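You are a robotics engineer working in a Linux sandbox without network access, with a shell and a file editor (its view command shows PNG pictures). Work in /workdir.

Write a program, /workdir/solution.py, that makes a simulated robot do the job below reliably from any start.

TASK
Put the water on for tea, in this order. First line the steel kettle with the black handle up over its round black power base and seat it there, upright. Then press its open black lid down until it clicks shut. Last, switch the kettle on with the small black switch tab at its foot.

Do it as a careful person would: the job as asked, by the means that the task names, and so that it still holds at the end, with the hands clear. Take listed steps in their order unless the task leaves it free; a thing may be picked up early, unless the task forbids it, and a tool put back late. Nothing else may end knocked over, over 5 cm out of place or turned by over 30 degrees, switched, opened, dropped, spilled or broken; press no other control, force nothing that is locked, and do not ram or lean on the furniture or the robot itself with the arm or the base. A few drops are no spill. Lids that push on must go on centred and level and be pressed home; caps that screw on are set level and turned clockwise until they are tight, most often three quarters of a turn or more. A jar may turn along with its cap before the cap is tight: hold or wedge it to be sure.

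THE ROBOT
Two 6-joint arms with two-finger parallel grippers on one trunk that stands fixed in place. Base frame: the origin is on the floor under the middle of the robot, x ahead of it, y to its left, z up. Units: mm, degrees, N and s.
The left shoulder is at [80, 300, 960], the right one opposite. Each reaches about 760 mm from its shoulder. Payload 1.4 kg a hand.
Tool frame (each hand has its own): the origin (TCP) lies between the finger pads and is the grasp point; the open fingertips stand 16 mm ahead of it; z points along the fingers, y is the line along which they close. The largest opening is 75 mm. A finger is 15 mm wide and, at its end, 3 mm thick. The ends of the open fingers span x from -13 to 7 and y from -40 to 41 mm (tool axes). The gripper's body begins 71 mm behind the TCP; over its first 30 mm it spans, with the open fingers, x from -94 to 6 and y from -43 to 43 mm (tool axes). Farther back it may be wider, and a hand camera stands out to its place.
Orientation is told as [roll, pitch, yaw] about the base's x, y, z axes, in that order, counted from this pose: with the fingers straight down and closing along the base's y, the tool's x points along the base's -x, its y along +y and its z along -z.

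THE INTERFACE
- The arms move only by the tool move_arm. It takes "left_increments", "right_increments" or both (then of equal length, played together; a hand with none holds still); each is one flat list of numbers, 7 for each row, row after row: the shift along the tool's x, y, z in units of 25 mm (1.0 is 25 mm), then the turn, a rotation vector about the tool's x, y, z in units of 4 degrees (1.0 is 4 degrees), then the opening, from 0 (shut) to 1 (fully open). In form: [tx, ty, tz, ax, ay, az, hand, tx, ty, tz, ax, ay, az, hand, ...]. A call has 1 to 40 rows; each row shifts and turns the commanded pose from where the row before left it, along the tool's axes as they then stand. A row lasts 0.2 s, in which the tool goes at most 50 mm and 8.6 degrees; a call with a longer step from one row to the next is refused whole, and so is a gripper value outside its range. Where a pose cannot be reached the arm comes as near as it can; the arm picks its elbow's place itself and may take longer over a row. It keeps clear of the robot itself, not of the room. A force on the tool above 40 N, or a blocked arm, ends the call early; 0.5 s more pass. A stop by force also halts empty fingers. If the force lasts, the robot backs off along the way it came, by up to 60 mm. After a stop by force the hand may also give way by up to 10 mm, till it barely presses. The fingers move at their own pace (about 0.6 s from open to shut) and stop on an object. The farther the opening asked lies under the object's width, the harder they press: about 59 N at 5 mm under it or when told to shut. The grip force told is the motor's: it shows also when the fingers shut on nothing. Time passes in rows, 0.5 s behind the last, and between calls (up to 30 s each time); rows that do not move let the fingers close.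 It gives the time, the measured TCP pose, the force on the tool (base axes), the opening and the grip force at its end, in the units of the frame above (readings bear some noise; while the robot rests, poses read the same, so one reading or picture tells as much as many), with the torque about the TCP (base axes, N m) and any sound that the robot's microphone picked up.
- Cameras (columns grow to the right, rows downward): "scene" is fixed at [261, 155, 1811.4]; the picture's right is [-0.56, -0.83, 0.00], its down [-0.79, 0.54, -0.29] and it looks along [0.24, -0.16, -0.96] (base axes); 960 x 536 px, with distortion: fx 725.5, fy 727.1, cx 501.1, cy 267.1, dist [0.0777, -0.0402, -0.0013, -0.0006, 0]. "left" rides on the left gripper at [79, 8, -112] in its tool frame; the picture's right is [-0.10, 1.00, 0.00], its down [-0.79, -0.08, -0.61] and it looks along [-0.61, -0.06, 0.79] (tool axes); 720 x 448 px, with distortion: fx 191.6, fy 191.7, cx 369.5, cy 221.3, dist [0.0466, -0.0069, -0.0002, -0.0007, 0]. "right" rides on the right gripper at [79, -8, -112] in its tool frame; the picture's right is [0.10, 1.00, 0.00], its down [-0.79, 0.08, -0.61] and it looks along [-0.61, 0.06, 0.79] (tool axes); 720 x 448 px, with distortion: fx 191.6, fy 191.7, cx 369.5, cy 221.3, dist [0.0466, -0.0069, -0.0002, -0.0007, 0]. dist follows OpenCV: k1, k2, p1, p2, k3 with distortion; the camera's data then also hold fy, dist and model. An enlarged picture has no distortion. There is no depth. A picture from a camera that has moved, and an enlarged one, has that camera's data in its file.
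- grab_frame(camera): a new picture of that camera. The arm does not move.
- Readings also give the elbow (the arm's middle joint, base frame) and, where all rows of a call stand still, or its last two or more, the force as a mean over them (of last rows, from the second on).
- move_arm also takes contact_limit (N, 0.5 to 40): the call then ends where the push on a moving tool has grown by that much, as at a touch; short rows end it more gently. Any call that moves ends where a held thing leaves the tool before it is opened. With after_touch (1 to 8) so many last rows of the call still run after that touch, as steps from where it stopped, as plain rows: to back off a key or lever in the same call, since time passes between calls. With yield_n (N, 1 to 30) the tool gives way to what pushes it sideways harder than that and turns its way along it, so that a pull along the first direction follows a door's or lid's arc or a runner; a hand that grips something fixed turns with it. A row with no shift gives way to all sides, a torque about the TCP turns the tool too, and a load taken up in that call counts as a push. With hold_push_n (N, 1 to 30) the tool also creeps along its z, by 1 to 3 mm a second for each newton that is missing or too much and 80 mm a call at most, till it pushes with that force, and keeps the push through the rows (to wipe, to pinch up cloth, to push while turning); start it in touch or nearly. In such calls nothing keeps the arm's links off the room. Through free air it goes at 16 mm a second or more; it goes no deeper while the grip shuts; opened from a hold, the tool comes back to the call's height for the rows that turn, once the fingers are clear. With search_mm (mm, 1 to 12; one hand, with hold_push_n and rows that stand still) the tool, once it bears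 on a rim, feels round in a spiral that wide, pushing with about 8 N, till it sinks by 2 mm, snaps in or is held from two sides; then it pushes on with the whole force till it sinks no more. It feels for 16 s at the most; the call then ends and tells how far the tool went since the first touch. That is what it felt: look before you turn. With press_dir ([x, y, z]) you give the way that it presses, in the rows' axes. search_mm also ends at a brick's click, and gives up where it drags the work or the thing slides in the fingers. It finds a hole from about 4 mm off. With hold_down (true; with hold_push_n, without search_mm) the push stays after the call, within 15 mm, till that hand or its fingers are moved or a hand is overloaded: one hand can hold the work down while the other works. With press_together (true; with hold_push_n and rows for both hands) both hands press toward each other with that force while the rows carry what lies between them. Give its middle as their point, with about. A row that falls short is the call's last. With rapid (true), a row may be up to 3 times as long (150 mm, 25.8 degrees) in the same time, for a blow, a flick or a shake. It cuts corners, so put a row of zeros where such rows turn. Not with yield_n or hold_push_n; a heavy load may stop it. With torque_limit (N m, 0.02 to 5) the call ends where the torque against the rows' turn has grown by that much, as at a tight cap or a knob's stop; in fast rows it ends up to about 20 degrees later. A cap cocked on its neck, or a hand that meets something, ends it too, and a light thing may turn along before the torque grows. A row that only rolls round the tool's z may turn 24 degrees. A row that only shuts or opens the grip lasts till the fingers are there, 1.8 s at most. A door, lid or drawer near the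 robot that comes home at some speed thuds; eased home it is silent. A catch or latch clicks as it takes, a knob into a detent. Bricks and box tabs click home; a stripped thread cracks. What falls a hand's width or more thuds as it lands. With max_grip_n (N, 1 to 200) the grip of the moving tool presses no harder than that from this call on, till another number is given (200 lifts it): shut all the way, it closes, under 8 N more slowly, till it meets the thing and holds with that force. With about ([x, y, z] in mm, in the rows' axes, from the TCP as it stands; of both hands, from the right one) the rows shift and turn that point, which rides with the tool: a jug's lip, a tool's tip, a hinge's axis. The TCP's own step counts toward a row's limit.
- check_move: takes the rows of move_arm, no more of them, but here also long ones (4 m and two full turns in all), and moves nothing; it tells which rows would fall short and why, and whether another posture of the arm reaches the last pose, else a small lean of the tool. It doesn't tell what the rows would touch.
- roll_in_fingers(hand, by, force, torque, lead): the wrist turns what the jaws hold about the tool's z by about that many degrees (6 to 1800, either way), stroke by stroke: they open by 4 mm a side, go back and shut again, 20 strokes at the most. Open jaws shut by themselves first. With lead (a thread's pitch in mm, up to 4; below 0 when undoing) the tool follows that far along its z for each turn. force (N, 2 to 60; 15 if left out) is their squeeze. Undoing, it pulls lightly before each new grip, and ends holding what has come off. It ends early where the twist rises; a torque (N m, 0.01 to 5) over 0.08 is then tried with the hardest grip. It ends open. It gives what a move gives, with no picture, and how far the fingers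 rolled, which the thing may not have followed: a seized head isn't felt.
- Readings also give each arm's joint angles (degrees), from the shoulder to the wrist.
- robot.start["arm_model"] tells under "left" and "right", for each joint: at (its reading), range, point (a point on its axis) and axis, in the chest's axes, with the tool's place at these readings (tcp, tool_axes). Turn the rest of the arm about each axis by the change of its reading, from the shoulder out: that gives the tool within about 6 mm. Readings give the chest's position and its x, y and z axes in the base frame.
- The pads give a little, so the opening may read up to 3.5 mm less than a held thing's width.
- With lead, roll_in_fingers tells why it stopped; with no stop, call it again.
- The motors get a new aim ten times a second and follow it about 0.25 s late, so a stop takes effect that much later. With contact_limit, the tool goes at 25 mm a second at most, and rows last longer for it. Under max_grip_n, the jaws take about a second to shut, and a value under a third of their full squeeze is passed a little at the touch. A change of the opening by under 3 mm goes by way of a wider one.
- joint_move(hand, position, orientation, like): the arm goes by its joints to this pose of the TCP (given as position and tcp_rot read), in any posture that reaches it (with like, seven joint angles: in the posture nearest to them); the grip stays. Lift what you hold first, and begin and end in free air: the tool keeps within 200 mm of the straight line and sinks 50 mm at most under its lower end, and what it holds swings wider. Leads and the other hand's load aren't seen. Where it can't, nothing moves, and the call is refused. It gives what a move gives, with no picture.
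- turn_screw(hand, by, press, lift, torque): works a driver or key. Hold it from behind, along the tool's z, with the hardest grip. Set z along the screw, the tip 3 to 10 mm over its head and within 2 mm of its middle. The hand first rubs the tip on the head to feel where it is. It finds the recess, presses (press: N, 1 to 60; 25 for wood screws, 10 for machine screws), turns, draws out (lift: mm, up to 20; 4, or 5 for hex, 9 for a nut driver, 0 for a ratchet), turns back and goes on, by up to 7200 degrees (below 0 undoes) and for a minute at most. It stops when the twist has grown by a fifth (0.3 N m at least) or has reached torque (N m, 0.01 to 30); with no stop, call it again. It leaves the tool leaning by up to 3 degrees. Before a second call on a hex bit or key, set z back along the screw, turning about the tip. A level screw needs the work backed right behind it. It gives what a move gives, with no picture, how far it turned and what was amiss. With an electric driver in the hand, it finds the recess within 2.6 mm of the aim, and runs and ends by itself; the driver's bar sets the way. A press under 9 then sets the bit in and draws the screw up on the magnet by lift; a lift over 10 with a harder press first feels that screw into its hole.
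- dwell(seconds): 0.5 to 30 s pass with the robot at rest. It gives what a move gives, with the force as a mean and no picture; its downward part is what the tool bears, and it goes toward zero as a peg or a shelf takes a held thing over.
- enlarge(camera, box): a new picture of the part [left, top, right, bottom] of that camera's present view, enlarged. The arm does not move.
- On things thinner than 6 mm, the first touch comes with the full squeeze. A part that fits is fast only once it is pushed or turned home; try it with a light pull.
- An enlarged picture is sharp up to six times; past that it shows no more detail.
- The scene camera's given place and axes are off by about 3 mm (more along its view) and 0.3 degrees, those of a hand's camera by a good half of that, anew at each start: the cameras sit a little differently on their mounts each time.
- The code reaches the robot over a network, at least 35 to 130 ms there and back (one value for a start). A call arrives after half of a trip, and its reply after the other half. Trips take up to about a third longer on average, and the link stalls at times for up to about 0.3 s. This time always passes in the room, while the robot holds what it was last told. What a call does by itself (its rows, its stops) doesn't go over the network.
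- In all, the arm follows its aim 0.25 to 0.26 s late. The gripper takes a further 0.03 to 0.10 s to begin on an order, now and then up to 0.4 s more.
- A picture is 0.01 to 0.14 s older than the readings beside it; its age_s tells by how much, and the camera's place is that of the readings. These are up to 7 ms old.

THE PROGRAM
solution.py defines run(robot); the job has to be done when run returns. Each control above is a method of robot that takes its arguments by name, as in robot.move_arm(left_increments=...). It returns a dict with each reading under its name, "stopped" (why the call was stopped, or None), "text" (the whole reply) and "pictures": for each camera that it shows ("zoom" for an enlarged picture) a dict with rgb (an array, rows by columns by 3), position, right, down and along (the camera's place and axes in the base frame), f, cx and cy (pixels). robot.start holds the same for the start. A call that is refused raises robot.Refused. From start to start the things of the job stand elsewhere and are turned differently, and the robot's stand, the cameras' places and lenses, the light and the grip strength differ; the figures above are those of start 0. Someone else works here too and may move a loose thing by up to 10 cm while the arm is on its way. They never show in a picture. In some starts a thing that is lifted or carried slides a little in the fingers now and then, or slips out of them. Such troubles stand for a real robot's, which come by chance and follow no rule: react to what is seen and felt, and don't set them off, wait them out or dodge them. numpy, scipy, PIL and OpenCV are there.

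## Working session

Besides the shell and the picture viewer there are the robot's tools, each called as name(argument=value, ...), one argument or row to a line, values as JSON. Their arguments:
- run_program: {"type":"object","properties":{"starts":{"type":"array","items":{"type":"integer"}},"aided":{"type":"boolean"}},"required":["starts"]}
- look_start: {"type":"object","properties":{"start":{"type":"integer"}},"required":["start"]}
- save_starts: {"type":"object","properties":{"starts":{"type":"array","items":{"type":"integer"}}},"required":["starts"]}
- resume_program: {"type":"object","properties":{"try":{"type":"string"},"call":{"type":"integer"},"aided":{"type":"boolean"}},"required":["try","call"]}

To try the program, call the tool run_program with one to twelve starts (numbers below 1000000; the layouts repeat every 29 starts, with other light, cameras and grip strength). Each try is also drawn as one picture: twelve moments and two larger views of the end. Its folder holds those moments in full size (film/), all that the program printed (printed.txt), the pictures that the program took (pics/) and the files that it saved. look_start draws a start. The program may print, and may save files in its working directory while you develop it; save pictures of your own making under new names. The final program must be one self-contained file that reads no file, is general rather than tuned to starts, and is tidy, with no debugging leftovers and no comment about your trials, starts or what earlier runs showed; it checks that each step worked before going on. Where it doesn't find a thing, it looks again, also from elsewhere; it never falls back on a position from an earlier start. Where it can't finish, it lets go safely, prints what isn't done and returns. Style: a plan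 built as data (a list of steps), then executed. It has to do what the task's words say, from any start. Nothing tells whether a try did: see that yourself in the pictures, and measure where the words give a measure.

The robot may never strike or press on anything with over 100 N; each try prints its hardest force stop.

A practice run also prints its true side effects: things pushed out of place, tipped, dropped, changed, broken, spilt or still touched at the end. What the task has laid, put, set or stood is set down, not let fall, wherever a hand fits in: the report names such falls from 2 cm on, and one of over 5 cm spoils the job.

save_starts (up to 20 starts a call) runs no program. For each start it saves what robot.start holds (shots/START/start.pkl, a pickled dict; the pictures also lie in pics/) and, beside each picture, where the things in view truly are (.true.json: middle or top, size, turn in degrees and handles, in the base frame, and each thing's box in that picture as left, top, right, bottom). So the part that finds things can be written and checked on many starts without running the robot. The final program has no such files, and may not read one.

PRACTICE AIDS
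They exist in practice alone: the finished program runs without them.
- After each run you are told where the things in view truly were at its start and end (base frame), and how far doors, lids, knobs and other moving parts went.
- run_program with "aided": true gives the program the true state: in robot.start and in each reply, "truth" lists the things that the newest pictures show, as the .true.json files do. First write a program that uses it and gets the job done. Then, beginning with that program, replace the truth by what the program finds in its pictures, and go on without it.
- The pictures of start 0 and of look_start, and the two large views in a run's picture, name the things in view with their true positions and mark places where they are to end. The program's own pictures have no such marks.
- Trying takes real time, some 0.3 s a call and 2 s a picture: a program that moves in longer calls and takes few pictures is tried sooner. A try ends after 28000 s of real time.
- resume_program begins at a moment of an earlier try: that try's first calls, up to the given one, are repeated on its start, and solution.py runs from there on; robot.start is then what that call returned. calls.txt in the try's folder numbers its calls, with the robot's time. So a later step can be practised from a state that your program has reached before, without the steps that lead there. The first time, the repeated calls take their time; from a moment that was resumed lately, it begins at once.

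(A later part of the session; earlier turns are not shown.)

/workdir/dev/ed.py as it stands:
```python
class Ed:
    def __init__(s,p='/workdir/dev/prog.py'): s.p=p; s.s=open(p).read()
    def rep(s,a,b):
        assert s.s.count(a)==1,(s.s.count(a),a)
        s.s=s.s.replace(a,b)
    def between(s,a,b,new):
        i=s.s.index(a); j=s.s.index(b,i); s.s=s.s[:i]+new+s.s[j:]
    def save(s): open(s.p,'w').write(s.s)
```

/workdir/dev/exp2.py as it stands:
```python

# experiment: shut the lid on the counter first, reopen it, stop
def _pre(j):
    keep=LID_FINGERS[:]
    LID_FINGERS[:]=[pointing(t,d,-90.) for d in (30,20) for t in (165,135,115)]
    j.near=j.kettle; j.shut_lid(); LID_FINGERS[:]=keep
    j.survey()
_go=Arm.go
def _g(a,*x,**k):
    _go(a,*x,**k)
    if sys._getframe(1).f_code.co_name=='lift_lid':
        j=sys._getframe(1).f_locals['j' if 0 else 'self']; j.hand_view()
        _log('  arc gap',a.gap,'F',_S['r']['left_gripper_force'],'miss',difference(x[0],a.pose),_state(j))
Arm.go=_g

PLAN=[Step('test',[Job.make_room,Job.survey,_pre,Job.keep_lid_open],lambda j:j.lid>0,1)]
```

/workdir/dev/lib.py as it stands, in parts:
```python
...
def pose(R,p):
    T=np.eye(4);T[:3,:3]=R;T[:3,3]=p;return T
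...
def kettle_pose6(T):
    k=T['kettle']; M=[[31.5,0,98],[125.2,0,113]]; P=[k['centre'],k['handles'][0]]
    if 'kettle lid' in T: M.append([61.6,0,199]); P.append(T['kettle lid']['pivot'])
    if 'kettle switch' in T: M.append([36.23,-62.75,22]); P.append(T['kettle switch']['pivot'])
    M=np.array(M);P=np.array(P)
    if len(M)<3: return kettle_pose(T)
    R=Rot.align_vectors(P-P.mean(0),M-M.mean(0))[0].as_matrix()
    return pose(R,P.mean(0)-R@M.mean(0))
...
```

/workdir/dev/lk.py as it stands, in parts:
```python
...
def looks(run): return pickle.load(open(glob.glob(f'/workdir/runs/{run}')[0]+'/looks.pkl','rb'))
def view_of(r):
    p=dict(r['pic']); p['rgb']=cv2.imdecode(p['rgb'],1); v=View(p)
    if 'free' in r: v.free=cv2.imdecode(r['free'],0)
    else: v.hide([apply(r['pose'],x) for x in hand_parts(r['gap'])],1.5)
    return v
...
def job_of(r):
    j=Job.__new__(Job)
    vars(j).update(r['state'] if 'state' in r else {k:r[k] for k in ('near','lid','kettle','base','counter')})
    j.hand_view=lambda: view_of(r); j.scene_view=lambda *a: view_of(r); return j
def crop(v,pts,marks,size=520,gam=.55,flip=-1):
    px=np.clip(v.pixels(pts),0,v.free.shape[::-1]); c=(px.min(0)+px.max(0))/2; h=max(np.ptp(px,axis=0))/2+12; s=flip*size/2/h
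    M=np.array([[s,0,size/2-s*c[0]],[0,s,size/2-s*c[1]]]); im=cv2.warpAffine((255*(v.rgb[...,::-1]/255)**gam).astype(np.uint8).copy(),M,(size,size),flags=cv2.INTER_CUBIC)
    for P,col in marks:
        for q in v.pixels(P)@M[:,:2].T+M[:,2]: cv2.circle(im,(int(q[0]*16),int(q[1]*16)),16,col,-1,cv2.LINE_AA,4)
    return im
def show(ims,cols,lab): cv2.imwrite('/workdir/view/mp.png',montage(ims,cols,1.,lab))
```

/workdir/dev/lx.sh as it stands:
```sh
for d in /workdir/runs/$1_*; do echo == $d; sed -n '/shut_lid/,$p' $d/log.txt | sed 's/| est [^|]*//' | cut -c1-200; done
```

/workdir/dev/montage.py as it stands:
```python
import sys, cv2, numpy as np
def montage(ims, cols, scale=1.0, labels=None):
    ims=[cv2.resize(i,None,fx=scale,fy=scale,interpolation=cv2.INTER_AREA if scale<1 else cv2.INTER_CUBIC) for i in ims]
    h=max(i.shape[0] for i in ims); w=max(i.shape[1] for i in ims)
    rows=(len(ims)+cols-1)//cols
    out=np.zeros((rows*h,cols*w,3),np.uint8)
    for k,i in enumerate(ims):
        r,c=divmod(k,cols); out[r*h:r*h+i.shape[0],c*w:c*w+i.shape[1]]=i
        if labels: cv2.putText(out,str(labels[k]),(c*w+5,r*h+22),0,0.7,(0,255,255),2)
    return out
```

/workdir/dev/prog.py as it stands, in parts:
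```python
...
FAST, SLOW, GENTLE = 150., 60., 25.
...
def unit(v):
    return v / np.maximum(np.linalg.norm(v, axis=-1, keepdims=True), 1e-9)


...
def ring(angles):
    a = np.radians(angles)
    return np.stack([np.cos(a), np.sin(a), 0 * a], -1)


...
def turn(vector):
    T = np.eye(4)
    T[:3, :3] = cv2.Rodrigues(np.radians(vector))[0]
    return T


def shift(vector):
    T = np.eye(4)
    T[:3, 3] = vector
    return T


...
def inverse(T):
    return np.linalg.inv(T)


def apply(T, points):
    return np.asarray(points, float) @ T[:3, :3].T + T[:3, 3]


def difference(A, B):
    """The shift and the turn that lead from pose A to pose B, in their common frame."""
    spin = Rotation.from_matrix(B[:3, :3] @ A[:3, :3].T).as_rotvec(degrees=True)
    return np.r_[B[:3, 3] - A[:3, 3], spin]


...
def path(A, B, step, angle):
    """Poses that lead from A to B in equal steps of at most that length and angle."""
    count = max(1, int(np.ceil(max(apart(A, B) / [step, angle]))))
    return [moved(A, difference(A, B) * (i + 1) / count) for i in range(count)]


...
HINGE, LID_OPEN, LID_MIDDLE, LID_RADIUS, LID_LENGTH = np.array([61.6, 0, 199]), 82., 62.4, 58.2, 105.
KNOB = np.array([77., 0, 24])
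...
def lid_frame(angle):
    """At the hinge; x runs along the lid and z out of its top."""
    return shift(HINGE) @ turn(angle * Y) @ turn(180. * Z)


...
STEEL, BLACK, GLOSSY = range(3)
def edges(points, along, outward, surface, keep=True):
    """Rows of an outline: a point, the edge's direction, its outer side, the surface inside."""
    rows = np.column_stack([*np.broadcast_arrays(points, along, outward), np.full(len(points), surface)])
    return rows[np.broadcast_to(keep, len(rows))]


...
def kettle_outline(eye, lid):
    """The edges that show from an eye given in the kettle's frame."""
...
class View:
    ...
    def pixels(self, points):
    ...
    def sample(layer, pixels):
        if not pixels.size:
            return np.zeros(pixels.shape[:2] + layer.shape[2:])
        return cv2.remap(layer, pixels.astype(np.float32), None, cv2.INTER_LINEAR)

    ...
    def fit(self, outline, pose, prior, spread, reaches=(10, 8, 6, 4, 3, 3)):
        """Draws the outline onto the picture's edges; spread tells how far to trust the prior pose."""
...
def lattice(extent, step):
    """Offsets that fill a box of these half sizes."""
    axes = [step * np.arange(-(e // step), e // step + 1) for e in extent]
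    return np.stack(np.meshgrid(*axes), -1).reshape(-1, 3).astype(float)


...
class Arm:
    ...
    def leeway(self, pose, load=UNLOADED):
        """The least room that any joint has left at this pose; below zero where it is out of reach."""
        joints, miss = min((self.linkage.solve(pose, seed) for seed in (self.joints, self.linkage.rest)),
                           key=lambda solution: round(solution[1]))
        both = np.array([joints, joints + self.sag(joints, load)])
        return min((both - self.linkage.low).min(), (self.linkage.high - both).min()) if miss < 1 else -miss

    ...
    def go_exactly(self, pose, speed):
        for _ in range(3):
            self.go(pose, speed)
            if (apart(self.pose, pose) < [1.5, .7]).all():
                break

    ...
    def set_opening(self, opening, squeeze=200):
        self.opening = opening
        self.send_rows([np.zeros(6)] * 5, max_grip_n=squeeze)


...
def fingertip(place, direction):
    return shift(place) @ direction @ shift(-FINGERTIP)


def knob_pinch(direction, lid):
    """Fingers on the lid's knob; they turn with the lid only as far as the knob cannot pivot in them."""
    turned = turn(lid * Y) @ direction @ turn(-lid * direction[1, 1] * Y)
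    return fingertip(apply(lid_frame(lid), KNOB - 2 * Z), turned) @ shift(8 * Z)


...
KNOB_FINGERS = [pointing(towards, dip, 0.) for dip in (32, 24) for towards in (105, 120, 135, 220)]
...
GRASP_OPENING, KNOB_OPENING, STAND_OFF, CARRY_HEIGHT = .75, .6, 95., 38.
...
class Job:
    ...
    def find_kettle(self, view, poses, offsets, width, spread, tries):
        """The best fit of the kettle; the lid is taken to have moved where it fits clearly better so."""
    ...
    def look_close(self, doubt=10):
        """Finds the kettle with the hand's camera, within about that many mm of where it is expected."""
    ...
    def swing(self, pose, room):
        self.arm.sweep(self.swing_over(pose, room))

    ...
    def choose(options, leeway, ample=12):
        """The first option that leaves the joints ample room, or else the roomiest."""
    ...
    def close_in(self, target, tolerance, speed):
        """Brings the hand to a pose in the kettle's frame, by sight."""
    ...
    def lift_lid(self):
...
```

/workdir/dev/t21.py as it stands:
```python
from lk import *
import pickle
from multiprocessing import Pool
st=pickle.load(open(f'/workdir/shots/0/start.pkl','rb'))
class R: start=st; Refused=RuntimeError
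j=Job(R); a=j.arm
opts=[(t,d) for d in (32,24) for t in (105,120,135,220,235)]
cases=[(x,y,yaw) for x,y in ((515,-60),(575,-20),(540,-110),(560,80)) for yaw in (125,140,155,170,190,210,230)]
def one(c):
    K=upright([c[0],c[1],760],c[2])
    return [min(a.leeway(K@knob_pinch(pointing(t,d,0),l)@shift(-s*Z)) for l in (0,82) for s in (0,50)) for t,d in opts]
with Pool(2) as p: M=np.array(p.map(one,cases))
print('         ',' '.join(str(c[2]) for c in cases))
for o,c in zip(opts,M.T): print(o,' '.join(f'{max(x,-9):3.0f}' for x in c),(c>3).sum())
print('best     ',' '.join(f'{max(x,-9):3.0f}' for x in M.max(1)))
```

```bash
cd /workdir; sh dev/lx.sh 042 | sed 's/miss \[\([^]]*\)\]//' | awk '!/arc/ || ++n%6==1 || n%6==0'
```

```text
== /workdir/runs/042_start10
[40s] shut_lid   | true h -0 tilt 0.1 off [-174.8 -178.9] lid -0 | hand [128.7  -3.7 306.8]
[40s] survey  K93/0.99 LID=0 b65/0.72 | true h -0 tilt 0.1 off [-174.8 -178.9] lid -0 | hand [128.7  -3.7 306.8]
[82s] close_in TROUBLE the hand does not get to its place K62/0.78 K62/0.78 K62/0.78 K48/0.70 K48/0.70 K49/0.73 K45/0.69 K47/0.70 K48/0.73 K43/0.69 K45/0.74 K43/0.70 K45/0.76 K45/0.76 K45/0.76 K51/0.7
[82s] lift_lid TROUBLE the hand does not get to its place  | true h -0 tilt 0.1 off [-174.8 -178.9] lid -0 | hand [ -0.8 -48.7 247.1]
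[90s] let_go   | true h -0 tilt 0.1 off [-174.8 -178.9] lid -0 | hand [  23.9 -127.4  303.9]
[90s] survey  K99/0.99 b41/0.69 | true h -0 tilt 0.1 off [-174.8 -178.9] lid -0 | hand [  23.9 -127.4  303.9]
[90s] real 151 cpu 43
== /workdir/runs/042_start15
[38s] shut_lid   | true h 0 tilt 0.0 off [-145.4 -240.3] lid -0 | hand [126.7  -4.7 307.6]
[38s] survey  K101/0.99 LID=0 b79/0.88 | true h 0 tilt 0.0 off [-145.4 -240.3] lid -0 | hand [126.7  -4.7 307.6]
[52s] close_in  K49/0.98 K29/0.94 K33/0.92 | true h 0 tilt 0.0 off [-145.4 -240.3] lid -0 | hand [ 19.3  29.2 249. ]
[59s]   arc gap 23.5 F 5.0   | true h -0 tilt 0.1 off [-145.5 -240.3] lid 11 | hand [ -2.1  -0.1 242.1]
[67s]   arc gap 23.3 F 4.8   | true h -0 tilt 0.1 off [-145.5 -240.3] lid 82 | hand [ 86.9  -1.4 283.8]
[70s] lift_lid   | true h -0 tilt 0.1 off [-145.5 -240.3] lid 82 | hand [180.4  -8.9 296.5]
[70s] survey  K109/0.91 b78/0.87 | true h -0 tilt 0.1 off [-145.5 -240.3] lid 82 | hand [180.4  -8.9 296.5]
[72s] real 125 cpu 23
== /workdir/runs/042_start18
[38s] shut_lid   | true h 0 tilt 0.1 off [-161.7 -212.7] lid -0 | hand [124.9  -5.1 310.1]
[38s] survey  K83/0.77 K83/0.77 b89/0.99 | true h 0 tilt 0.1 off [-161.7 -212.7] lid -0 | hand [124.9  -5.1 310.1]
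[67s] close_in  K41/0.95 K31/0.86 K30/0.88 | true h 0 tilt 0.1 off [-161.7 -212.7] lid -0 | hand [ 18.9  26.  249. ]
[75s]   arc gap 23.6 F 6.3   | true h 0 tilt 0.1 off [-161.1 -212.7] lid 9 | hand [ -4.4   0.6 234.7]
[84s]   arc gap 23.6 F 5.7   | true h 3 tilt 2.3 off [-165.6 -215.4] lid 82 | hand [ 84.9  -3.6 271. ]
[86s]   reply ['heard: click']
[87s] lift_lid   | true h -0 tilt 0.2 off [-165.6 -215.2] lid -0 | hand [176.4 -11.9 287.1]
[87s] survey  K98/0.96 LID=0 b90/1.00 | true h -0 tilt 0.2 off [-165.6 -215.2] lid -0 | hand [176.4 -11.9 287.1]
[103s] close_in  K41/0.95 K28/0.90 K33/0.92 K32/0.89 | true h -0 tilt 0.2 off [-165.6 -215.2] lid -0 | hand [ 19.7  29.9 250.7]
[112s]   arc gap 23.6 F 6.4   | true h -0 tilt 0.1 off [-164.8 -215.8] lid 9 | hand [ -3.9   2.4 235.5]
[120s]   arc gap 23.6 F 6.6   | true h 3 tilt 2.3 off [-168.3 -217.5] lid 82 | hand [ 85.2  -2.5 271.6]
[122s]   reply ['heard: click']
[124s] lift_lid   | true h -0 tilt 0.2 off [-168.1 -217.3] lid -0 | hand [176.8 -10.9 288.5]
[124s] survey  K116/0.83 b89/0.99 | true h -0 tilt 0.2 off [-168.1 -217.3] lid -0 | hand [176.8 -10.9 288.5]
[136s] close_in  K37/0.93 K33/0.94 K33/0.94 | true h -0 tilt 0.2 off [-168.1 -217.3] lid -0 | hand [ 19.4  26.4 249.3]
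[143s]   arc gap 23.4 F 4.8   | true h -0 tilt 0.1 off [-168.2 -217.3] lid 12 | hand [ -3.1   1.3 237.8]
[151s]   arc gap 23.5 F 4.6   | true h 3 tilt 2.5 off [-168.9 -218.3] lid 82 | hand [ 85.4  -2.7 271.6]
[154s]   reply ['heard: click']
[155s] lift_lid   | true h 0 tilt 0.1 off [-169.5 -218.5] lid -0 | hand [175.8 -11.6 287.1]
[155s] survey  K112/0.81 b90/1.00 | true h 0 tilt 0.1 off [-169.5 -218.5] lid -0 | hand [175.8 -11.6 287.1]
[155s] real 248 cpu 44
== /workdir/runs/042_start19
[39s] shut_lid   | true h 0 tilt 0.1 off [-148.5 -212.4] lid -0 | hand [127.7  -3.5 310.7]
[39s] survey  K105/1.00 LID=0 b67/0.74 | true h 0 tilt 0.1 off [-148.5 -212.4] lid -0 | hand [127.7  -3.5 310.7]
[71s] close_in  K63/0.75 K63/0.75 K63/0.75 K41/0.69 K41/0.69 K42/0.71 K39/0.70 K39/0.70 K39/0.70 K40/0.70 K40/0.70 K40/0.70 | true h 0 tilt 0.1 off [-148.5 -212.4] lid -0 | hand [  5.  -40.5 248.1]
[82s]   arc gap 23.4 F 6.7   | true h 0 tilt 0.1 off [-148.5 -212.4] lid 12 | hand [ -2.4  -3.6 239. ]
[92s]   arc gap 23.4 F 7.0   | true h 0 tilt 0.1 off [-148.6 -212.3] lid 82 | hand [ 88.3   5.9 279.3]
[95s] lift_lid   | true h 0 tilt 0.1 off [-148.5 -212.4] lid 82 | hand [183.2 -19.6 269.2]
[95s] survey  K125/0.99 b70/0.78 | true h 0 tilt 0.1 off [-148.5 -212.4] lid 82 | hand [183.2 -19.6 269.2]
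[97s] real 140 cpu 34
== /workdir/runs/042_start7
[38s] shut_lid   | true h -0 tilt 0.0 off [-167.4 -164.6] lid -0 | hand [125.4  -3.4 307. ]
[38s] survey  K75/1.00 LID=0 b83/0.92 | true h -0 tilt 0.0 off [-167.4 -164.6] lid -0 | hand [125.4  -3.4 307. ]
[55s] close_in TROUBLE the hand does not see the kettle where it was K28/0.65 K30/0.64 K35/0.80 K26/0.58 K29/0.67 K29/0.66 | true h -0 tilt 0.0 off [-167.4 -164.6] lid -0 | hand [ 17.9 -35.1 244.5]
[55s] lift_lid TROUBLE the hand does not see the kettle where it was  | true h -0 tilt 0.0 off [-167.4 -164.6] lid -0 | hand [ 17.9 -35.1 244.5]
[63s] let_go   | true h -0 tilt 0.0 off [-167.4 -164.6] lid -0 | hand [ 79.3 -96.6 278.3]
[63s] survey  K88/1.00 b66/0.90 | true h -0 tilt 0.0 off [-167.4 -164.6] lid -0 | hand [ 79.3 -96.6 278.3]
[63s] real 110 cpu 29
```

```bash
cd /workdir; python3 - <<'E'
import sys; sys.path.insert(0,'dev')
from ed import Ed
e=Ed()
e.rep('''        self.close_in(pinch @ shift(-45 * Z), 3, SLOW)
        self.arm.go_exactly(self.near @ pinch, SLOW)
        self.arm.set_opening(0., squeeze=7)
        for lid in np.linspace(0, LID_OPEN + 5, 7)[1:]:
''','''        self.close_by = True
        self.arm.go_exactly(self.near @ pinch @ shift(-55 * Z), SLOW)
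        with suppress(Trouble):
            self.look_close()
        self.arm.go_exactly(self.near @ pinch, SLOW)
        self.arm.set_opening(0., squeeze=7)
        for lid in (14, 28, 42, 56, 70, LID_OPEN + 3, LID_OPEN - 2):
''')
e.save()
E
cat dev/prog.py dev/debug.py dev/exp2.py > solution.py; sed -i 's/| cut -c1-200/| sed "s|miss \\[[^]]*\\]||" | awk "!\/arc\/ || ++n%7==1 || n%7==0 || n%7==6" | cut -c1-170/' dev/lx.sh; cat dev/lx.sh
```

```text
for d in /workdir/runs/$1_*; do echo == $d; sed -n '/shut_lid/,$p' $d/log.txt | sed 's/| est [^|]*//' | sed "s|miss \[[^]]*\]||" | awk "!/arc/ || ++n%7==1 || n%7==0 || n%7==6" | cut -c1-170; done
```

run_program(
  starts=[7,18,10,9],
  aided=true,
)

```text
start 7: the program ran to its end; ended at 72 s after 46 calls; force stops 0; side effects: none; picture: runs/043_start7/film.png
truly, at the start (base frame, mm): kettle middle [512.0, -93.0, 858.0], turned 141.0 degrees; kettle base top [704.0, 52.0, 777.0], turned 111.0 degrees; kettle lid middle [495.0, -79.0, 1016.0], turned to 81.8 degrees (shut 0.0, open 82.0); kettle switch middle [554.0, -2.0, 782.0], turned to 0.0 degrees (shut 0.0, open 14.0); gym card middle [622.0, -226.0, 761.0], turned -130.0 degrees; library card middle [675.0, -279.0, 761.0], turned -135.0 degrees; kettle base middle [704.0, 52.0, 771.0], turned -159.0 degrees; old drive middle [799.0, -389.0, 765.0], turned -50.0 degrees
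truly, at the end (base frame, mm): kettle middle [511.0, -92.0, 858.0], turned 141.0 degrees; kettle base top [704.0, 52.0, 777.0], turned 111.0 degrees; kettle lid middle [533.0, -110.0, 959.0], turned to -0.0 degrees (shut 0.0, open 82.0); kettle switch middle [553.0, -1.0, 782.0], turned to 0.0 degrees (shut 0.0, open 14.0); gym card middle [622.0, -226.0, 761.0], turned -130.0 degrees; library card middle [675.0, -279.0, 761.0], turned -135.0 degrees; kettle base middle [704.0, 52.0, 771.0], turned -159.0 degrees; card shredder middle [834.0, -156.0, 860.0], turned -45.0 degrees; card shredder power button middle [822.0, -252.0, 930.0], slid to -0.0 (shut 0.0, open 2.0)
truly, parts that move: kettle lid turns from 0 (shut) to 82 (open) degrees: 81.8 at the start, -0 to 81.8 on the way, -0 at the end; kettle switch turns from 0 (shut) to 14 (open) degrees: 0 at the start, 0 to 0 on the way, 0 at the end; drive dock erase button slides from 0 (shut) to 2 (open) mm: -0 at the start, -0 to -0 on the way, -0 at the end; card shredder power button slides from 0 (shut) to 2 (open) mm: -0 at the start, -0 to -0 on the way, -0 at the end
While trying to test: stopped in row 4 (left hand): the held thing left the tool; the commanded pose is now the measured one.
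Not done: test.

start 18: the program ran to its end; ended at 80 s after 51 calls; force stops 0; side effects: none; picture: runs/043_start18/film.png
truly, at the start (base frame, mm): kettle middle [519.0, -54.0, 858.0], turned 130.0 degrees; kettle base top [701.0, 134.0, 777.0], turned 137.0 degrees; kettle lid middle [505.0, -38.0, 1016.0], turned to 81.8 degrees (shut 0.0, open 82.0); kettle switch middle [578.0, 26.0, 782.0], turned to 0.0 degrees (shut 0.0, open 14.0); gym card middle [664.0, -197.0, 761.0], turned -130.0 degrees; library card middle [717.0, -250.0, 761.0], turned -135.0 degrees; kettle base middle [701.0, 134.0, 771.0], turned -134.0 degrees; old drive middle [799.0, -318.0, 765.0], turned -50.0 degrees; card shredder power button middle [822.0, -182.0, 930.0], slid to -0.0 (shut 0.0, open 2.0)
truly, at the end (base frame, mm): kettle middle [518.0, -55.0, 858.0], turned 129.0 degrees; kettle base top [701.0, 134.0, 777.0], turned 137.0 degrees; kettle lid middle [504.0, -38.0, 1016.0], turned to 82.0 degrees (shut 0.0, open 82.0); kettle switch middle [579.0, 24.0, 782.0], turned to 0.0 degrees (shut 0.0, open 14.0); gym card middle [664.0, -197.0, 761.0], turned -130.0 degrees; library card middle [717.0, -250.0, 761.0], turned -135.0 degrees
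truly, parts that move: kettle lid turns from 0 (shut) to 82 (open) degrees: 81.8 at the start, -0 to 82 on the way, 82 at the end; kettle switch turns from 0 (shut) to 14 (open) degrees: 0 at the start, 0 to 0 on the way, 0 at the end; card shredder power button slides from 0 (shut) to 2 (open) mm: -0 at the start, -0 to -0 on the way, -0 at the end; drive dock erase button slides from 0 (shut) to 2 (open) mm: -0 at the start, -0 to -0 on the way, -0 at the end
The kettle is on its base, shut and switched on.

start 10: the program ran to its end; ended at 80 s after 52 calls; force stops 0; side effects: none; picture: runs/043_start10/film.png
truly, at the start (base frame, mm): kettle middle [541.0, -17.0, 858.0], turned 178.0 degrees; kettle base top [747.0, 161.0, 777.0], turned 68.0 degrees; kettle lid middle [519.0, -16.0, 1016.0], turned to 81.8 degrees (shut 0.0, open 82.0); kettle switch middle [520.0, 81.0, 782.0], turned to 0.0 degrees (shut 0.0, open 14.0); gym card middle [682.0, -132.0, 761.0], turned -130.0 degrees; library card middle [735.0, -185.0, 761.0], turned -135.0 degrees; kettle base middle [747.0, 161.0, 771.0], turned 158.0 degrees; old drive middle [799.0, -318.0, 765.0], turned -50.0 degrees; card shredder power button middle [822.0, -182.0, 930.0], slid to -0.0 (shut 0.0, open 2.0)
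truly, at the end (base frame, mm): kettle middle [539.0, -17.0, 858.0], turned 176.0 degrees; kettle base top [747.0, 161.0, 777.0], turned 68.0 degrees; kettle lid middle [517.0, -16.0, 1016.0], turned to 81.8 degrees (shut 0.0, open 82.0); kettle switch middle [522.0, 81.0, 782.0], turned to 0.0 degrees (shut 0.0, open 14.0)
truly, parts that move: kettle lid turns from 0 (shut) to 82 (open) degrees: 81.8 at the start, -0 to 81.8 on the way, 81.8 at the end; kettle switch turns from 0 (shut) to 14 (open) degrees: 0 at the start, 0 to 0 on the way, 0 at the end; card shredder power button slides from 0 (shut) to 2 (open) mm: -0 at the start, -0 to -0 on the way, -0 at the end; drive dock erase button slides from 0 (shut) to 2 (open) mm: -0 at the start, -0 to -0 on the way, -0 at the end
While trying to test: stopped in row 5 (left hand): the held thing left the tool; the commanded pose is now the measured one.
The kettle is on its base, shut and switched on.

start 9: the program ran to its end; ended at 79 s after 57 calls; force stops 0; side effects: none; picture: runs/043_start9/film.png
truly, at the start (base frame, mm): kettle middle [538.0, 5.0, 858.0], turned -131.0 degrees; kettle base top [680.0, 243.0, 777.0], turned 129.0 degrees; kettle lid middle [524.0, -12.0, 1016.0], turned to 81.8 degrees (shut 0.0, open 82.0); kettle switch middle [449.0, 50.0, 782.0], turned to 0.0 degrees (shut 0.0, open 14.0); kettle base middle [680.0, 243.0, 771.0], turned -141.0 degrees; gym card middle [675.0, -138.0, 761.0], turned -130.0 degrees; library card middle [728.0, -191.0, 761.0], turned -135.0 degrees; old drive middle [799.0, -247.0, 765.0], turned -50.0 degrees
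truly, at the end (base frame, mm): kettle middle [538.0, 5.0, 858.0], turned -131.0 degrees; kettle base top [680.0, 243.0, 777.0], turned 129.0 degrees; kettle lid middle [524.0, -12.0, 1016.0], turned to 82.0 degrees (shut 0.0, open 82.0); kettle switch middle [450.0, 50.0, 782.0], turned to 0.0 degrees (shut 0.0, open 14.0)
truly, parts that move: kettle lid turns from 0 (shut) to 82 (open) degrees: 81.8 at the start, -0 to 82 on the way, 82 at the end; kettle switch turns from 0 (shut) to 14 (open) degrees: 0 at the start, 0 to 0 on the way, 0 at the end; card shredder power button slides from 0 (shut) to 2 (open) mm: -0 at the start, -0 to -0 on the way, -0 at the end; drive dock erase button slides from 0 (shut) to 2 (open) mm: -0 at the start, -0 to -0 on the way, -0 at the end
The kettle is on its base, shut and switched on.
```

```bash
cd /workdir; sh dev/lx.sh 043
```

```text
== /workdir/runs/043_start10
[39s] shut_lid   | true h -0 tilt 0.1 off [-174.8 -178.9] lid -0 | hand [128.2  -3.6 307.8]
[39s] survey  K93/0.99 LID=0 b66/0.73 | true h -0 tilt 0.1 off [-174.8 -178.9] lid -0 | hand [128.2  -3.6 307.8]
[65s]   arc gap 22.3 F 7.2  K62/0.78 K61/0.79 K61/0.79 K54/0.71 K55/0.74 K56/0.74 | true h -0 tilt 0.1 off [-174.8 -178.9] lid 13 | hand [ -7.7  -5.6 240. ]
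[74s]   reply ['stopped in row 5 (left hand): the held thing left the tool; the commanded pose is now the measured one']
[74s] lift_lid TROUBLE stopped in row 5 (left hand): the held thing left the tool; the commanded pose is now the measured one  | true h 0 tilt 0.3 off [-176.1 -180.9] lid
[78s] let_go   | true h 0 tilt 0.3 off [-176.1 -180.9] lid 82 | hand [155.2 -54.2 268.3]
[78s] survey  K119/0.99 LID=82 b63/0.70 | true h 0 tilt 0.3 off [-176.1 -180.9] lid 82 | hand [155.2 -54.2 268.3]
[80s] real 137 cpu 25
== /workdir/runs/043_start18
[38s] shut_lid   | true h 0 tilt 0.1 off [-161.7 -212.7] lid -0 | hand [125.7  -6.5 304.5]
[38s] survey  K83/0.77 K82/0.76 b89/0.99 | true h 0 tilt 0.1 off [-161.7 -212.7] lid -0 | hand [125.7  -6.5 304.5]
[67s]   arc gap 23.7 F 6.1  K41/0.95 K35/0.92 | true h 0 tilt 0.1 off [-161.7 -212.7] lid 9 | hand [ -5.1   3.  234.4]
[74s]   arc gap 23.7 F 5.8   | true h 2 tilt 2.1 off [-164.  -214.2] lid 82 | hand [ 82.8  -1.6 272.1]
[76s]   arc gap 23.7 F 5.9   | true h 1 tilt 1.1 off [-163.6 -213.4] lid 82 | hand [ 79.2   0.2 272.4]
[79s] lift_lid   | true h 0 tilt 0.1 off [-162.7 -213.7] lid 82 | hand [170.7  -3.5 293.8]
[79s] survey  K133/0.99 b90/1.00 | true h 0 tilt 0.1 off [-162.7 -213.7] lid 82 | hand [170.7  -3.5 293.8]
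[80s] real 135 cpu 28
== /workdir/runs/043_start7
[39s] shut_lid   | true h -0 tilt 0.0 off [-167.4 -164.6] lid -0 | hand [126.9  -3.  309.6]
[39s] survey  K75/1.00 LID=0 b82/0.91 | true h -0 tilt 0.0 off [-167.4 -164.6] lid -0 | hand [126.9  -3.  309.6]
[67s]   arc gap 22.2 F 5.4  K26/0.62 K28/0.62 K33/0.79 K26/0.59 K28/0.65 K28/0.62 | true h 2 tilt 2.1 off [-166.9 -162.2] lid 0 | hand [ -6.6  -9.3 235.1]
[70s]   reply ['heard: click', 'stopped in row 4 (left hand): the held thing left the tool; the commanded pose is now the measured one']
[70s] lift_lid TROUBLE stopped in row 4 (left hand): the held thing left the tool; the commanded pose is now the measured one  | true h 0 tilt 0.1 off [-167.9 -163.8] lid
[72s] let_go   | true h 0 tilt 0.1 off [-167.9 -163.8] lid -0 | hand [102.1 -48.  308.5]
[72s] survey  K69/1.00 b82/0.91 | true h 0 tilt 0.1 off [-167.9 -163.8] lid -0 | hand [102.1 -48.  308.5]
[72s] real 125 cpu 27
== /workdir/runs/043_start9
[44s] shut_lid   | true h 0 tilt 0.2 off [-121.  -214.3] lid -0 | hand [123.  -14.  308.3]
[44s] survey  K53/0.95 b72/0.80 | true h 0 tilt 0.2 off [-121.  -214.3] lid -0 | hand [123.  -14.  308.3]
[63s]   arc gap 23.5 F 9.3  K61/0.90 K55/0.82 | true h 0 tilt 0.2 off [-121.  -214.3] lid 11 | hand [ -2.7  -6.5 240.9]
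[72s]   arc gap 23.1 F 9.8   | true h 0 tilt 0.2 off [-121.  -214.3] lid 82 | hand [ 83.2  -1.6 277.6]
[74s]   arc gap 23.1 F 9.7   | true h 0 tilt 0.2 off [-121.  -214.3] lid 78 | hand [ 76.4  -2.4 280.1]
[78s] lift_lid   | true h 0 tilt 0.2 off [-121.  -214.3] lid 82 | hand [153.9 -56.7 278.1]
[78s] survey  K124/1.00 b71/0.79 | true h 0 tilt 0.2 off [-121.  -214.3] lid 82 | hand [153.9 -56.7 278.1]
[79s] real 133 cpu 20
```

```bash
cd /workdir; cat > dev/t20.py <<'E'
from lk import *
ims=[];lab=[]
for a in sys.argv[1:]:
    run,n=a.split(':'); L=[r for r in looks(run) if r['kind']=='hand_view' and r['by']=='look_close' and r['state']['lid']==0]
    r=L[int(n)]; v=view_of(r); j=job_of(r)
    try: j.look_close(35 if n=='0' else 10)
    except Trouble: print('trouble',a)
    f=v.fit(partial(kettle_outline,lid=0),j.near,j.near,[.01]*6,(3,))
    o=apply(f.pose,kettle_outline(apply(inverse(f.pose),v.eye),j.lid)[:,:3]); px=v.pixels(o); ok=v.sample(v.free,px[None])[0]>0
    kn=apply(f.pose@lid_frame(0),ring(np.arange(0,360,30))*12+[77,0,22])
    ims.append(crop(v,np.vstack([o[ok],apply(f.pose,[[0,0,240]])]),[(o[ok],(0,255,0)),(kn,(0,0,255))],gam=.8)); lab.append(f"{a} {f.count} {f.share:.2f}")
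show(ims,3,lab)
E
cd dev; python3 t20.py 043_start7:0 043_start10:0 043_start18:0 043_start7:1 043_start10:1 043_start18:1
```

```text
trouble 043_start7:1
```

View /workdir/view/mp.png

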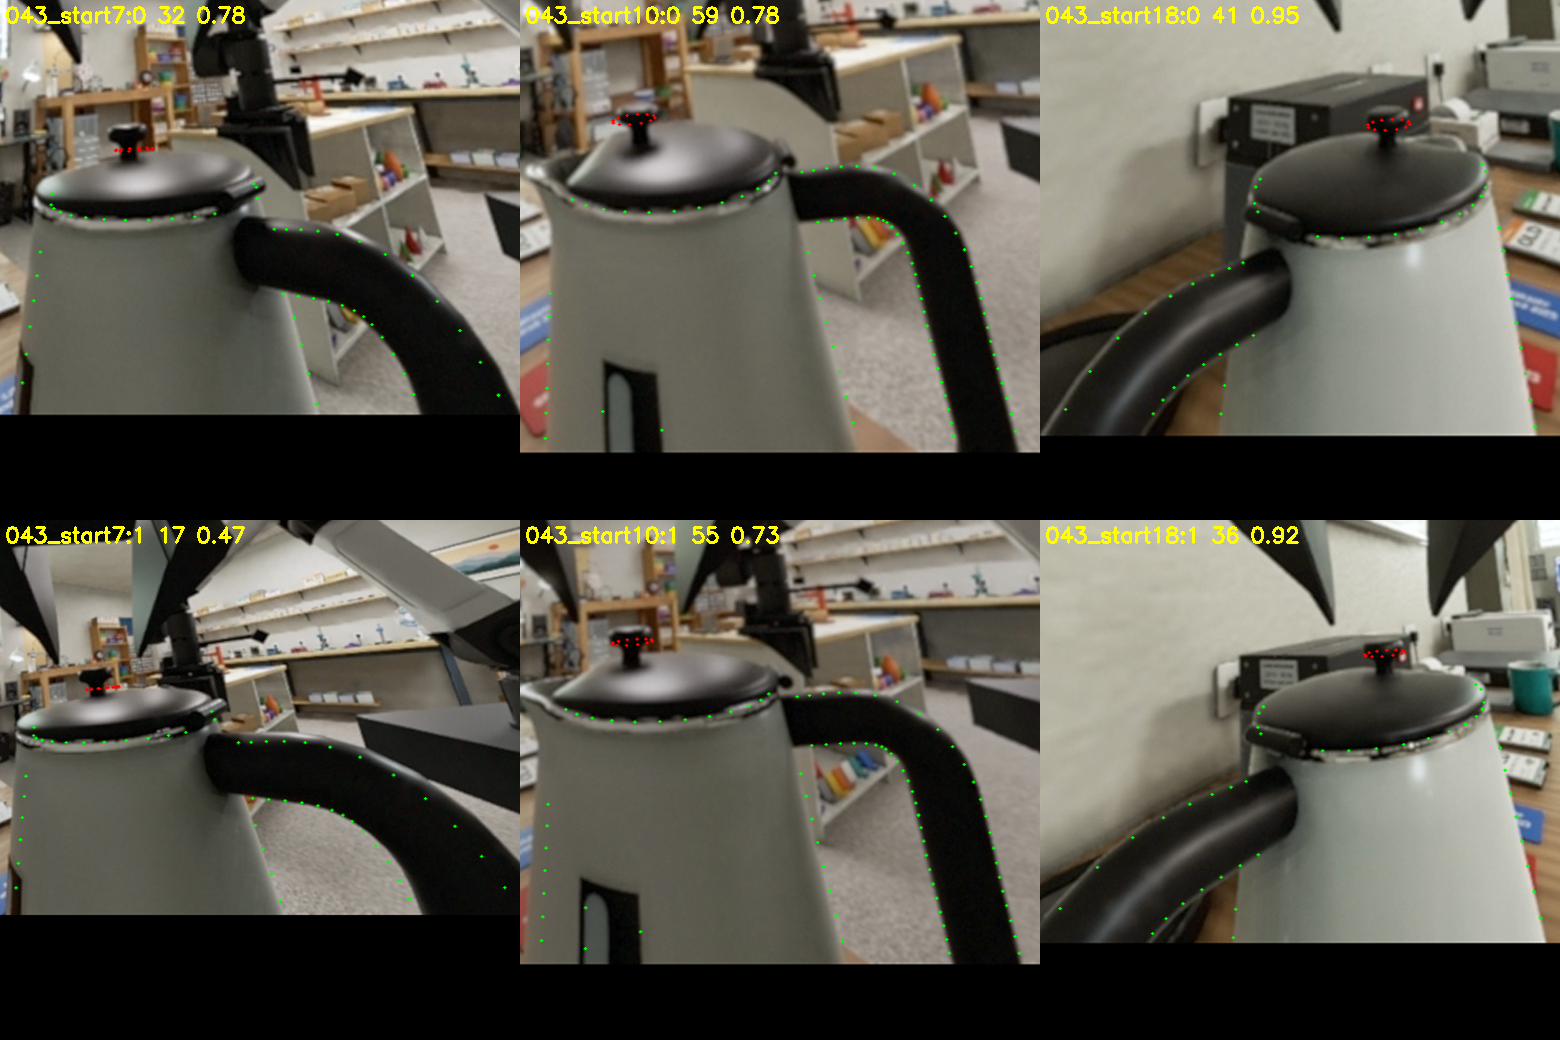

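```bash
cd /workdir; cp dev/prog.py dev/prog_v3.py; python3 - <<'E'
import sys; sys.path.insert(0,'dev')
from ed import Ed
e=Ed()
e.rep("STEEL, BLACK, GLOSSY = range(3)","STEEL, BLACK, GLOSSY, FLANK = range(4)")
e.rep("Z + slope * out, out, STEEL, plain))","Z + slope * out, out, FLANK, plain))")
e.rep('''        return np.choose(surface.astype(int), np.moveaxis(self.sample(self.layers, pixels), -1, 0))
''','''        return np.choose(surface.astype(int), np.moveaxis(self.sample(self.layers, pixels), -1, 0), mode='wrap')

    @staticmethod
    def rise(inner, outer, surface):
        """The step in shade that a surface's edge should have; a steel flank in shadow may be the darker side."""
        step = outer - inner
        return np.choose(surface.astype(int), [-step, step, step, np.maximum(-step, .6 * step)])
''')
e.rep("contrast = np.where(surface == STEEL, inner - outer, outer - inner) / (inner + outer + 30)","contrast = self.rise(inner, outer, surface) / (inner + outer + 30)")
e.rep("rise = (profile[:, 6:] - profile[:, :-6]) * np.where(surface == STEEL, -1, 1)[:, None]","rise = self.rise(profile[:, :-6], profile[:, 6:], surface[:, None])")
e.rep('''    rows = np.vstack([rim, edges(points, Y, X, BLACK, unit(eye - points)[:, 2] > .4)])
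''','''    front = edges(points, Y, X, BLACK, unit(eye - points)[:, 2] > .4)
    rows = np.vstack([rim, front, knob_edges(eye)])
''')
e.rep('''def lid_edges(eye, angle):''','''def knob_edges(eye):
    """The sides of the knob's stem and head, where these stand out over the lid."""
    sight = unit(eye - KNOB)
    out = np.outer([1, 1, 1, 1, -1, -1, -1, -1], unit(np.cross(sight, Z)))
    radii, heights = np.tile(KNOB_PROFILE, (2, 1)).T
    return edges(KNOB + out * radii[:, None] + np.outer(heights, Z), Z, out, BLACK, -.1 < sight[2] < .3)


def lid_edges(eye, angle):''')
e.rep("KNOB = np.array([77., 0, 24])\n","KNOB, KNOB_PROFILE = np.array([77., 0, 24]), ((5, -8), (5, -6), (11.5, 0), (11.5, 2))\n")
e.save()
E
cd dev; sed -i 's/ring(np.arange(0,360,30))\*12+\[77,0,22\]/[[77,0,24]]/; s/\[o\[ok\],apply(f.pose,\[\[0,0,240\]\])\]/[o[ok],apply(f.pose,[[0,0,240]])]/' t20.py; python3 t20.py 043_start7:0 043_start10:0 043_start18:0 043_start7:1 043_start10:1 043_start18:1
```

```text
(no output)
```

View /workdir/view/mp.png

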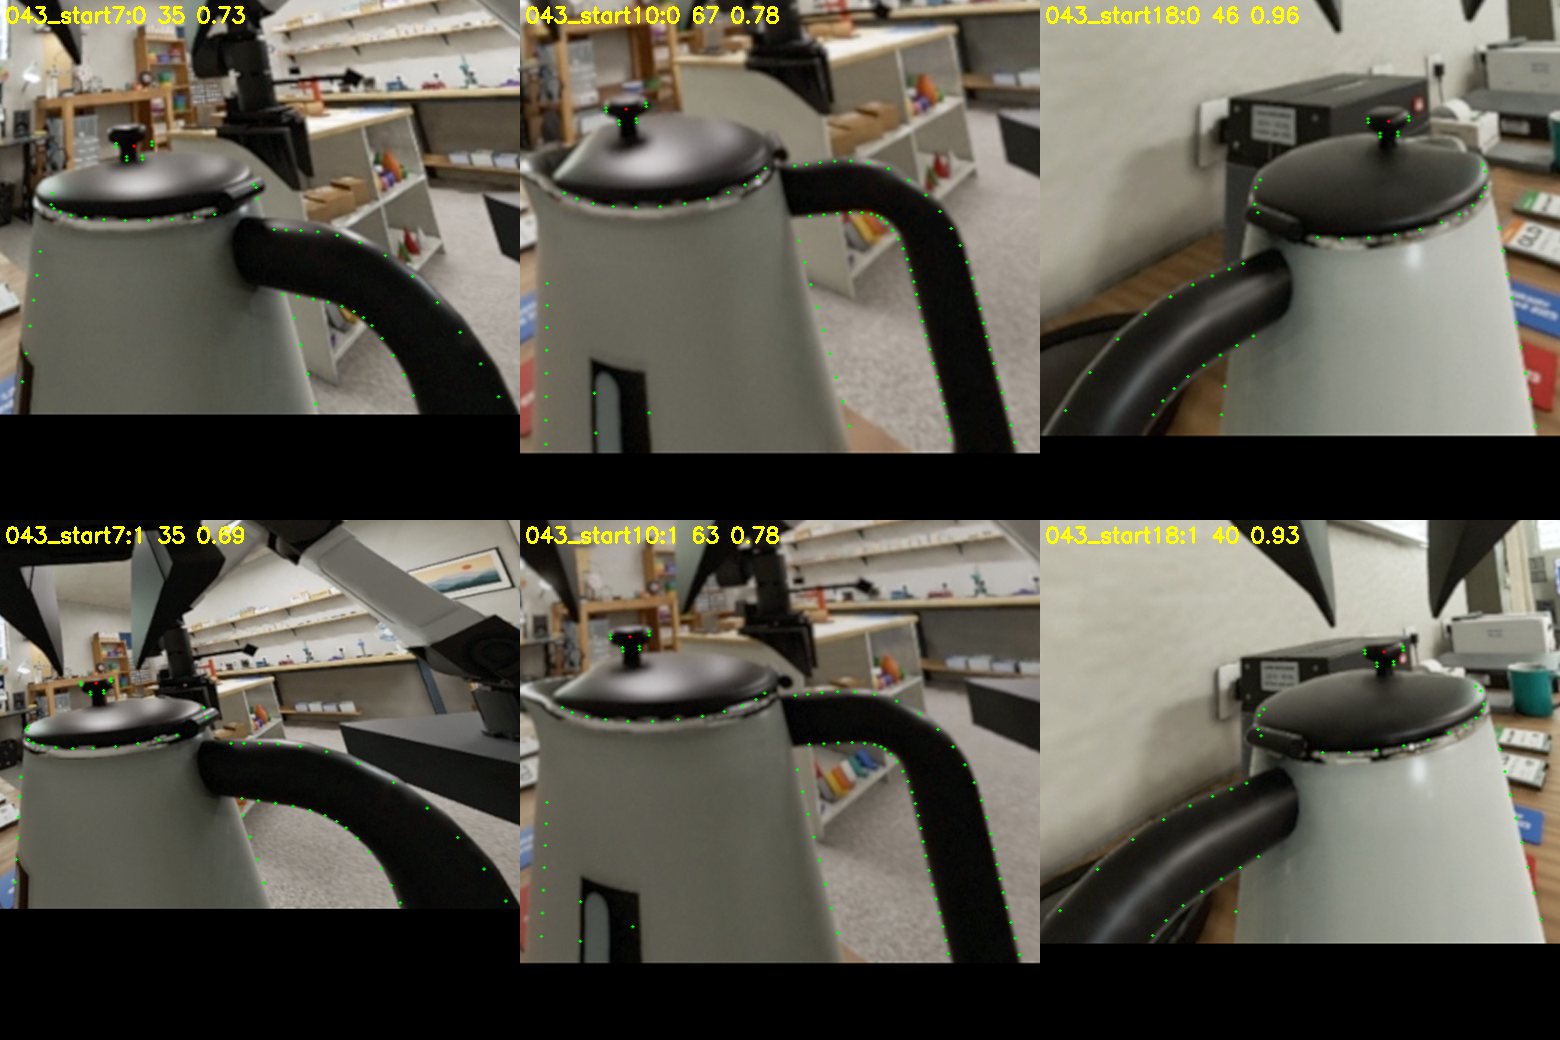

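```bash
cd /workdir; cat > dev/t24.py <<'E'
import sys,importlib; sys.path.insert(0,'/workdir/dev')
sys.modules['prog']=importlib.import_module(sys.argv[1])
from lk import *
from multiprocessing import Pool
def one(run):
    L=looks(run); S=[];G=[];sh=[];SH=[]
    for r in L[1:]:
        j=job_of(r); v=view_of(r)
        if r['kind']=='hand_view':
            try:
                f=j.find_kettle(v,[j.near],lattice([10]*3,5),4,[20,20,20,4,4,4],4); sh.append(f.share)
                if j.grip is not None and r['gap']<26.5: G.append(difference(j.grasp,inverse(f.pose)@r['pose']))
            except Trouble: pass
        elif r['by']=='look_over' and 'kettle' in r['T']:
            f=j.find_kettle(v,[j.kettle],lattice([12,12,0],4),4,[15,15,8,3,3,4],1); SH.append(f.share)
            S.append(difference(lib.kettle_pose6(r['T']),f.pose))
    S=np.array(S);G=np.array(G)
    return np.r_[S.std(0),np.sqrt((S[:,3:5]**2).mean()),np.median(abs(np.diff(G,axis=0)),0),np.percentile(sh,10),np.percentile(SH,10)]
runs=[x.split('/')[-1] for x in sorted(glob.glob('/workdir/runs/035_*')) if not x.endswith('41')]
with Pool(2) as p: R=np.array(p.map(one,runs))
np.set_printoptions(precision=2)
print(R.mean(0)); print(R.max(0)); print(R.min(0)[-2:])
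E
cd dev; export OMP_NUM_THREADS=1; time python3 t24.py prog_v3; python3 t24.py prog
```

```text
[1.01 0.44 1.41 0.14 0.25 0.23 0.28 0.33 0.27 0.32 0.05 0.06 0.07 0.89 0.94]
[3.22 0.59 3.35 0.18 0.59 0.37 0.47 0.67 0.47 0.54 0.12 0.11 0.13 0.92 0.99]
[0.85 0.86]
[1.   0.44 1.4  0.14 0.25 0.22 0.28 0.33 0.27 0.32 0.05 0.06 0.07 0.89 0.93]
[3.21 0.58 3.28 0.18 0.59 0.36 0.47 0.65 0.48 0.55 0.12 0.11 0.13 0.92 0.98]
[0.85 0.88]
real	0m47.058s
user	1m24.934s
sys	0m1.116s
```

```bash
cd /workdir; python3 - <<'E'
import sys; sys.path.insert(0,'dev')
from ed import Ed
e=Ed()
e.between('''    def lift_lid(self):''','''        self.arm.set_opening(0., squeeze=7)''','''    def lift_lid(self):
        """Takes the lid up by its knob. Close to that, the camera sees too little of the kettle to tell its turn."""
        self.near = self.kettle
        fingers = self.choose(KNOB_FINGERS, lambda option: min(
            self.arm.leeway(self.near @ pose) for pose in (*way_to_knob(option), knob_pinch(option, LID_OPEN))), 8)
        overview, close, pinch = way_to_knob(fingers)
        self.arm.set_opening(KNOB_OPENING)
        self.swing(self.near @ overview, 40)
        self.look_close(35)
        self.arm.go_exactly(self.near @ close, FAST)
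        self.close_by = True
        self.look_close(turn_doubt=.3)
        self.arm.go_exactly(self.near @ pinch, SLOW)
''')
e.rep('''    return fingertip(apply(lid_frame(lid), KNOB - 2 * Z), turned) @ shift(8 * Z)
''','''    return fingertip(apply(lid_frame(lid), KNOB), turned) @ shift([2, 0, 11])


def way_to_knob(direction):
    pinch = knob_pinch(direction, 0)
    return shift(-170 * direction[:3, 2] * [1, 1, 0] + 10 * Z) @ pinch, pinch @ shift(-45 * Z), pinch
''')
e.rep("def look_close(self, doubt=10):","def look_close(self, doubt=10, turn_doubt=4):")
e.rep("offsets, 4, [20, 20, 20, 4, 4, 4], 4))","offsets, 4, np.repeat([20, turn_doubt], 3), 4))")
e.save()
E
cat dev/prog.py dev/debug.py dev/exp2.py > solution.py; cd dev; sed -i 's/min(a.leeway(K@knob_pinch(pointing(t,d,0),l)@shift(-s\*Z)) for l in (0,82) for s in (0,50))/min(a.leeway(K@p) for p in (*way_to_knob(pointing(t,d,0)),knob_pinch(pointing(t,d,0),82)))/; s/(105,120,135,220,235)/(105,120,135,220)/' t21.py; OMP_NUM_THREADS=1 python3 t21.py
```

```text
          125 140 155 170 190 210 230 125 140 155 170 190 210 230 125 140 155 170 190 210 230 125 140 155 170 190 210 230
(105, 32)  -9  -9  -9  28  32  31  10  -9  -9  -9  -9  32  39  18  -9  -9  -9  -9  38  30  -9  -9  -9  -9  -9  27  30  23 12
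(120, 32)  -9  -9  34  36  30   9  -9  -9  -9  -9  36  40  17  -9  -9  -9  -9  38  30   9  -9  -9  -9  -9  32  35  22   2 13
(135, 32)  -9  34  45  40  17  -9  -9  -9  -9  41  50  25  -9  -9  -9  -9  37  40  17  -9  -9  -9  -9  34  44  32  11  -9 14
(220, 32)  54  40  16  -9  -9  -9  -9  46  46  12  -9  -9  -9  -9  43  -6  -9  -9  -9  -9  -9  33  52  38  19  -9  -9  -9 11
(105, 24)  -9  -9  -9  23  26  31  18  -9  -9  -9  16  27  32  26  -9  -9  -9  27  32  39  18  -9  -9  -9  -9  21  24  28 15
(120, 24)  -9  -9  25  26  30  16  -9  -9  -9  18  27  31  24   5  -9  -9  29  31  37  16  -9  -9  -9  -9  23  24  27  10 17
(135, 24)  -9  26  39  46  21   1  -9  -9  20  33  46  30   8  -9  -9  29  43  45  21  -9  -9  -9  -9  25  37  37  13  -9 17
(220, 24)  49  32  22  -9  -9  -9  -9  51  40  27  -9  -9  -9  -9  48  32  -9  -9  -9  -9  -9  37  45  30  21  -9  -9  -9 12
best       54  40  45  46  32  31  18  51  46  41  50  40  39  26  48  32  43  45  38  39  18  37  52  38  44  37  30  28
```

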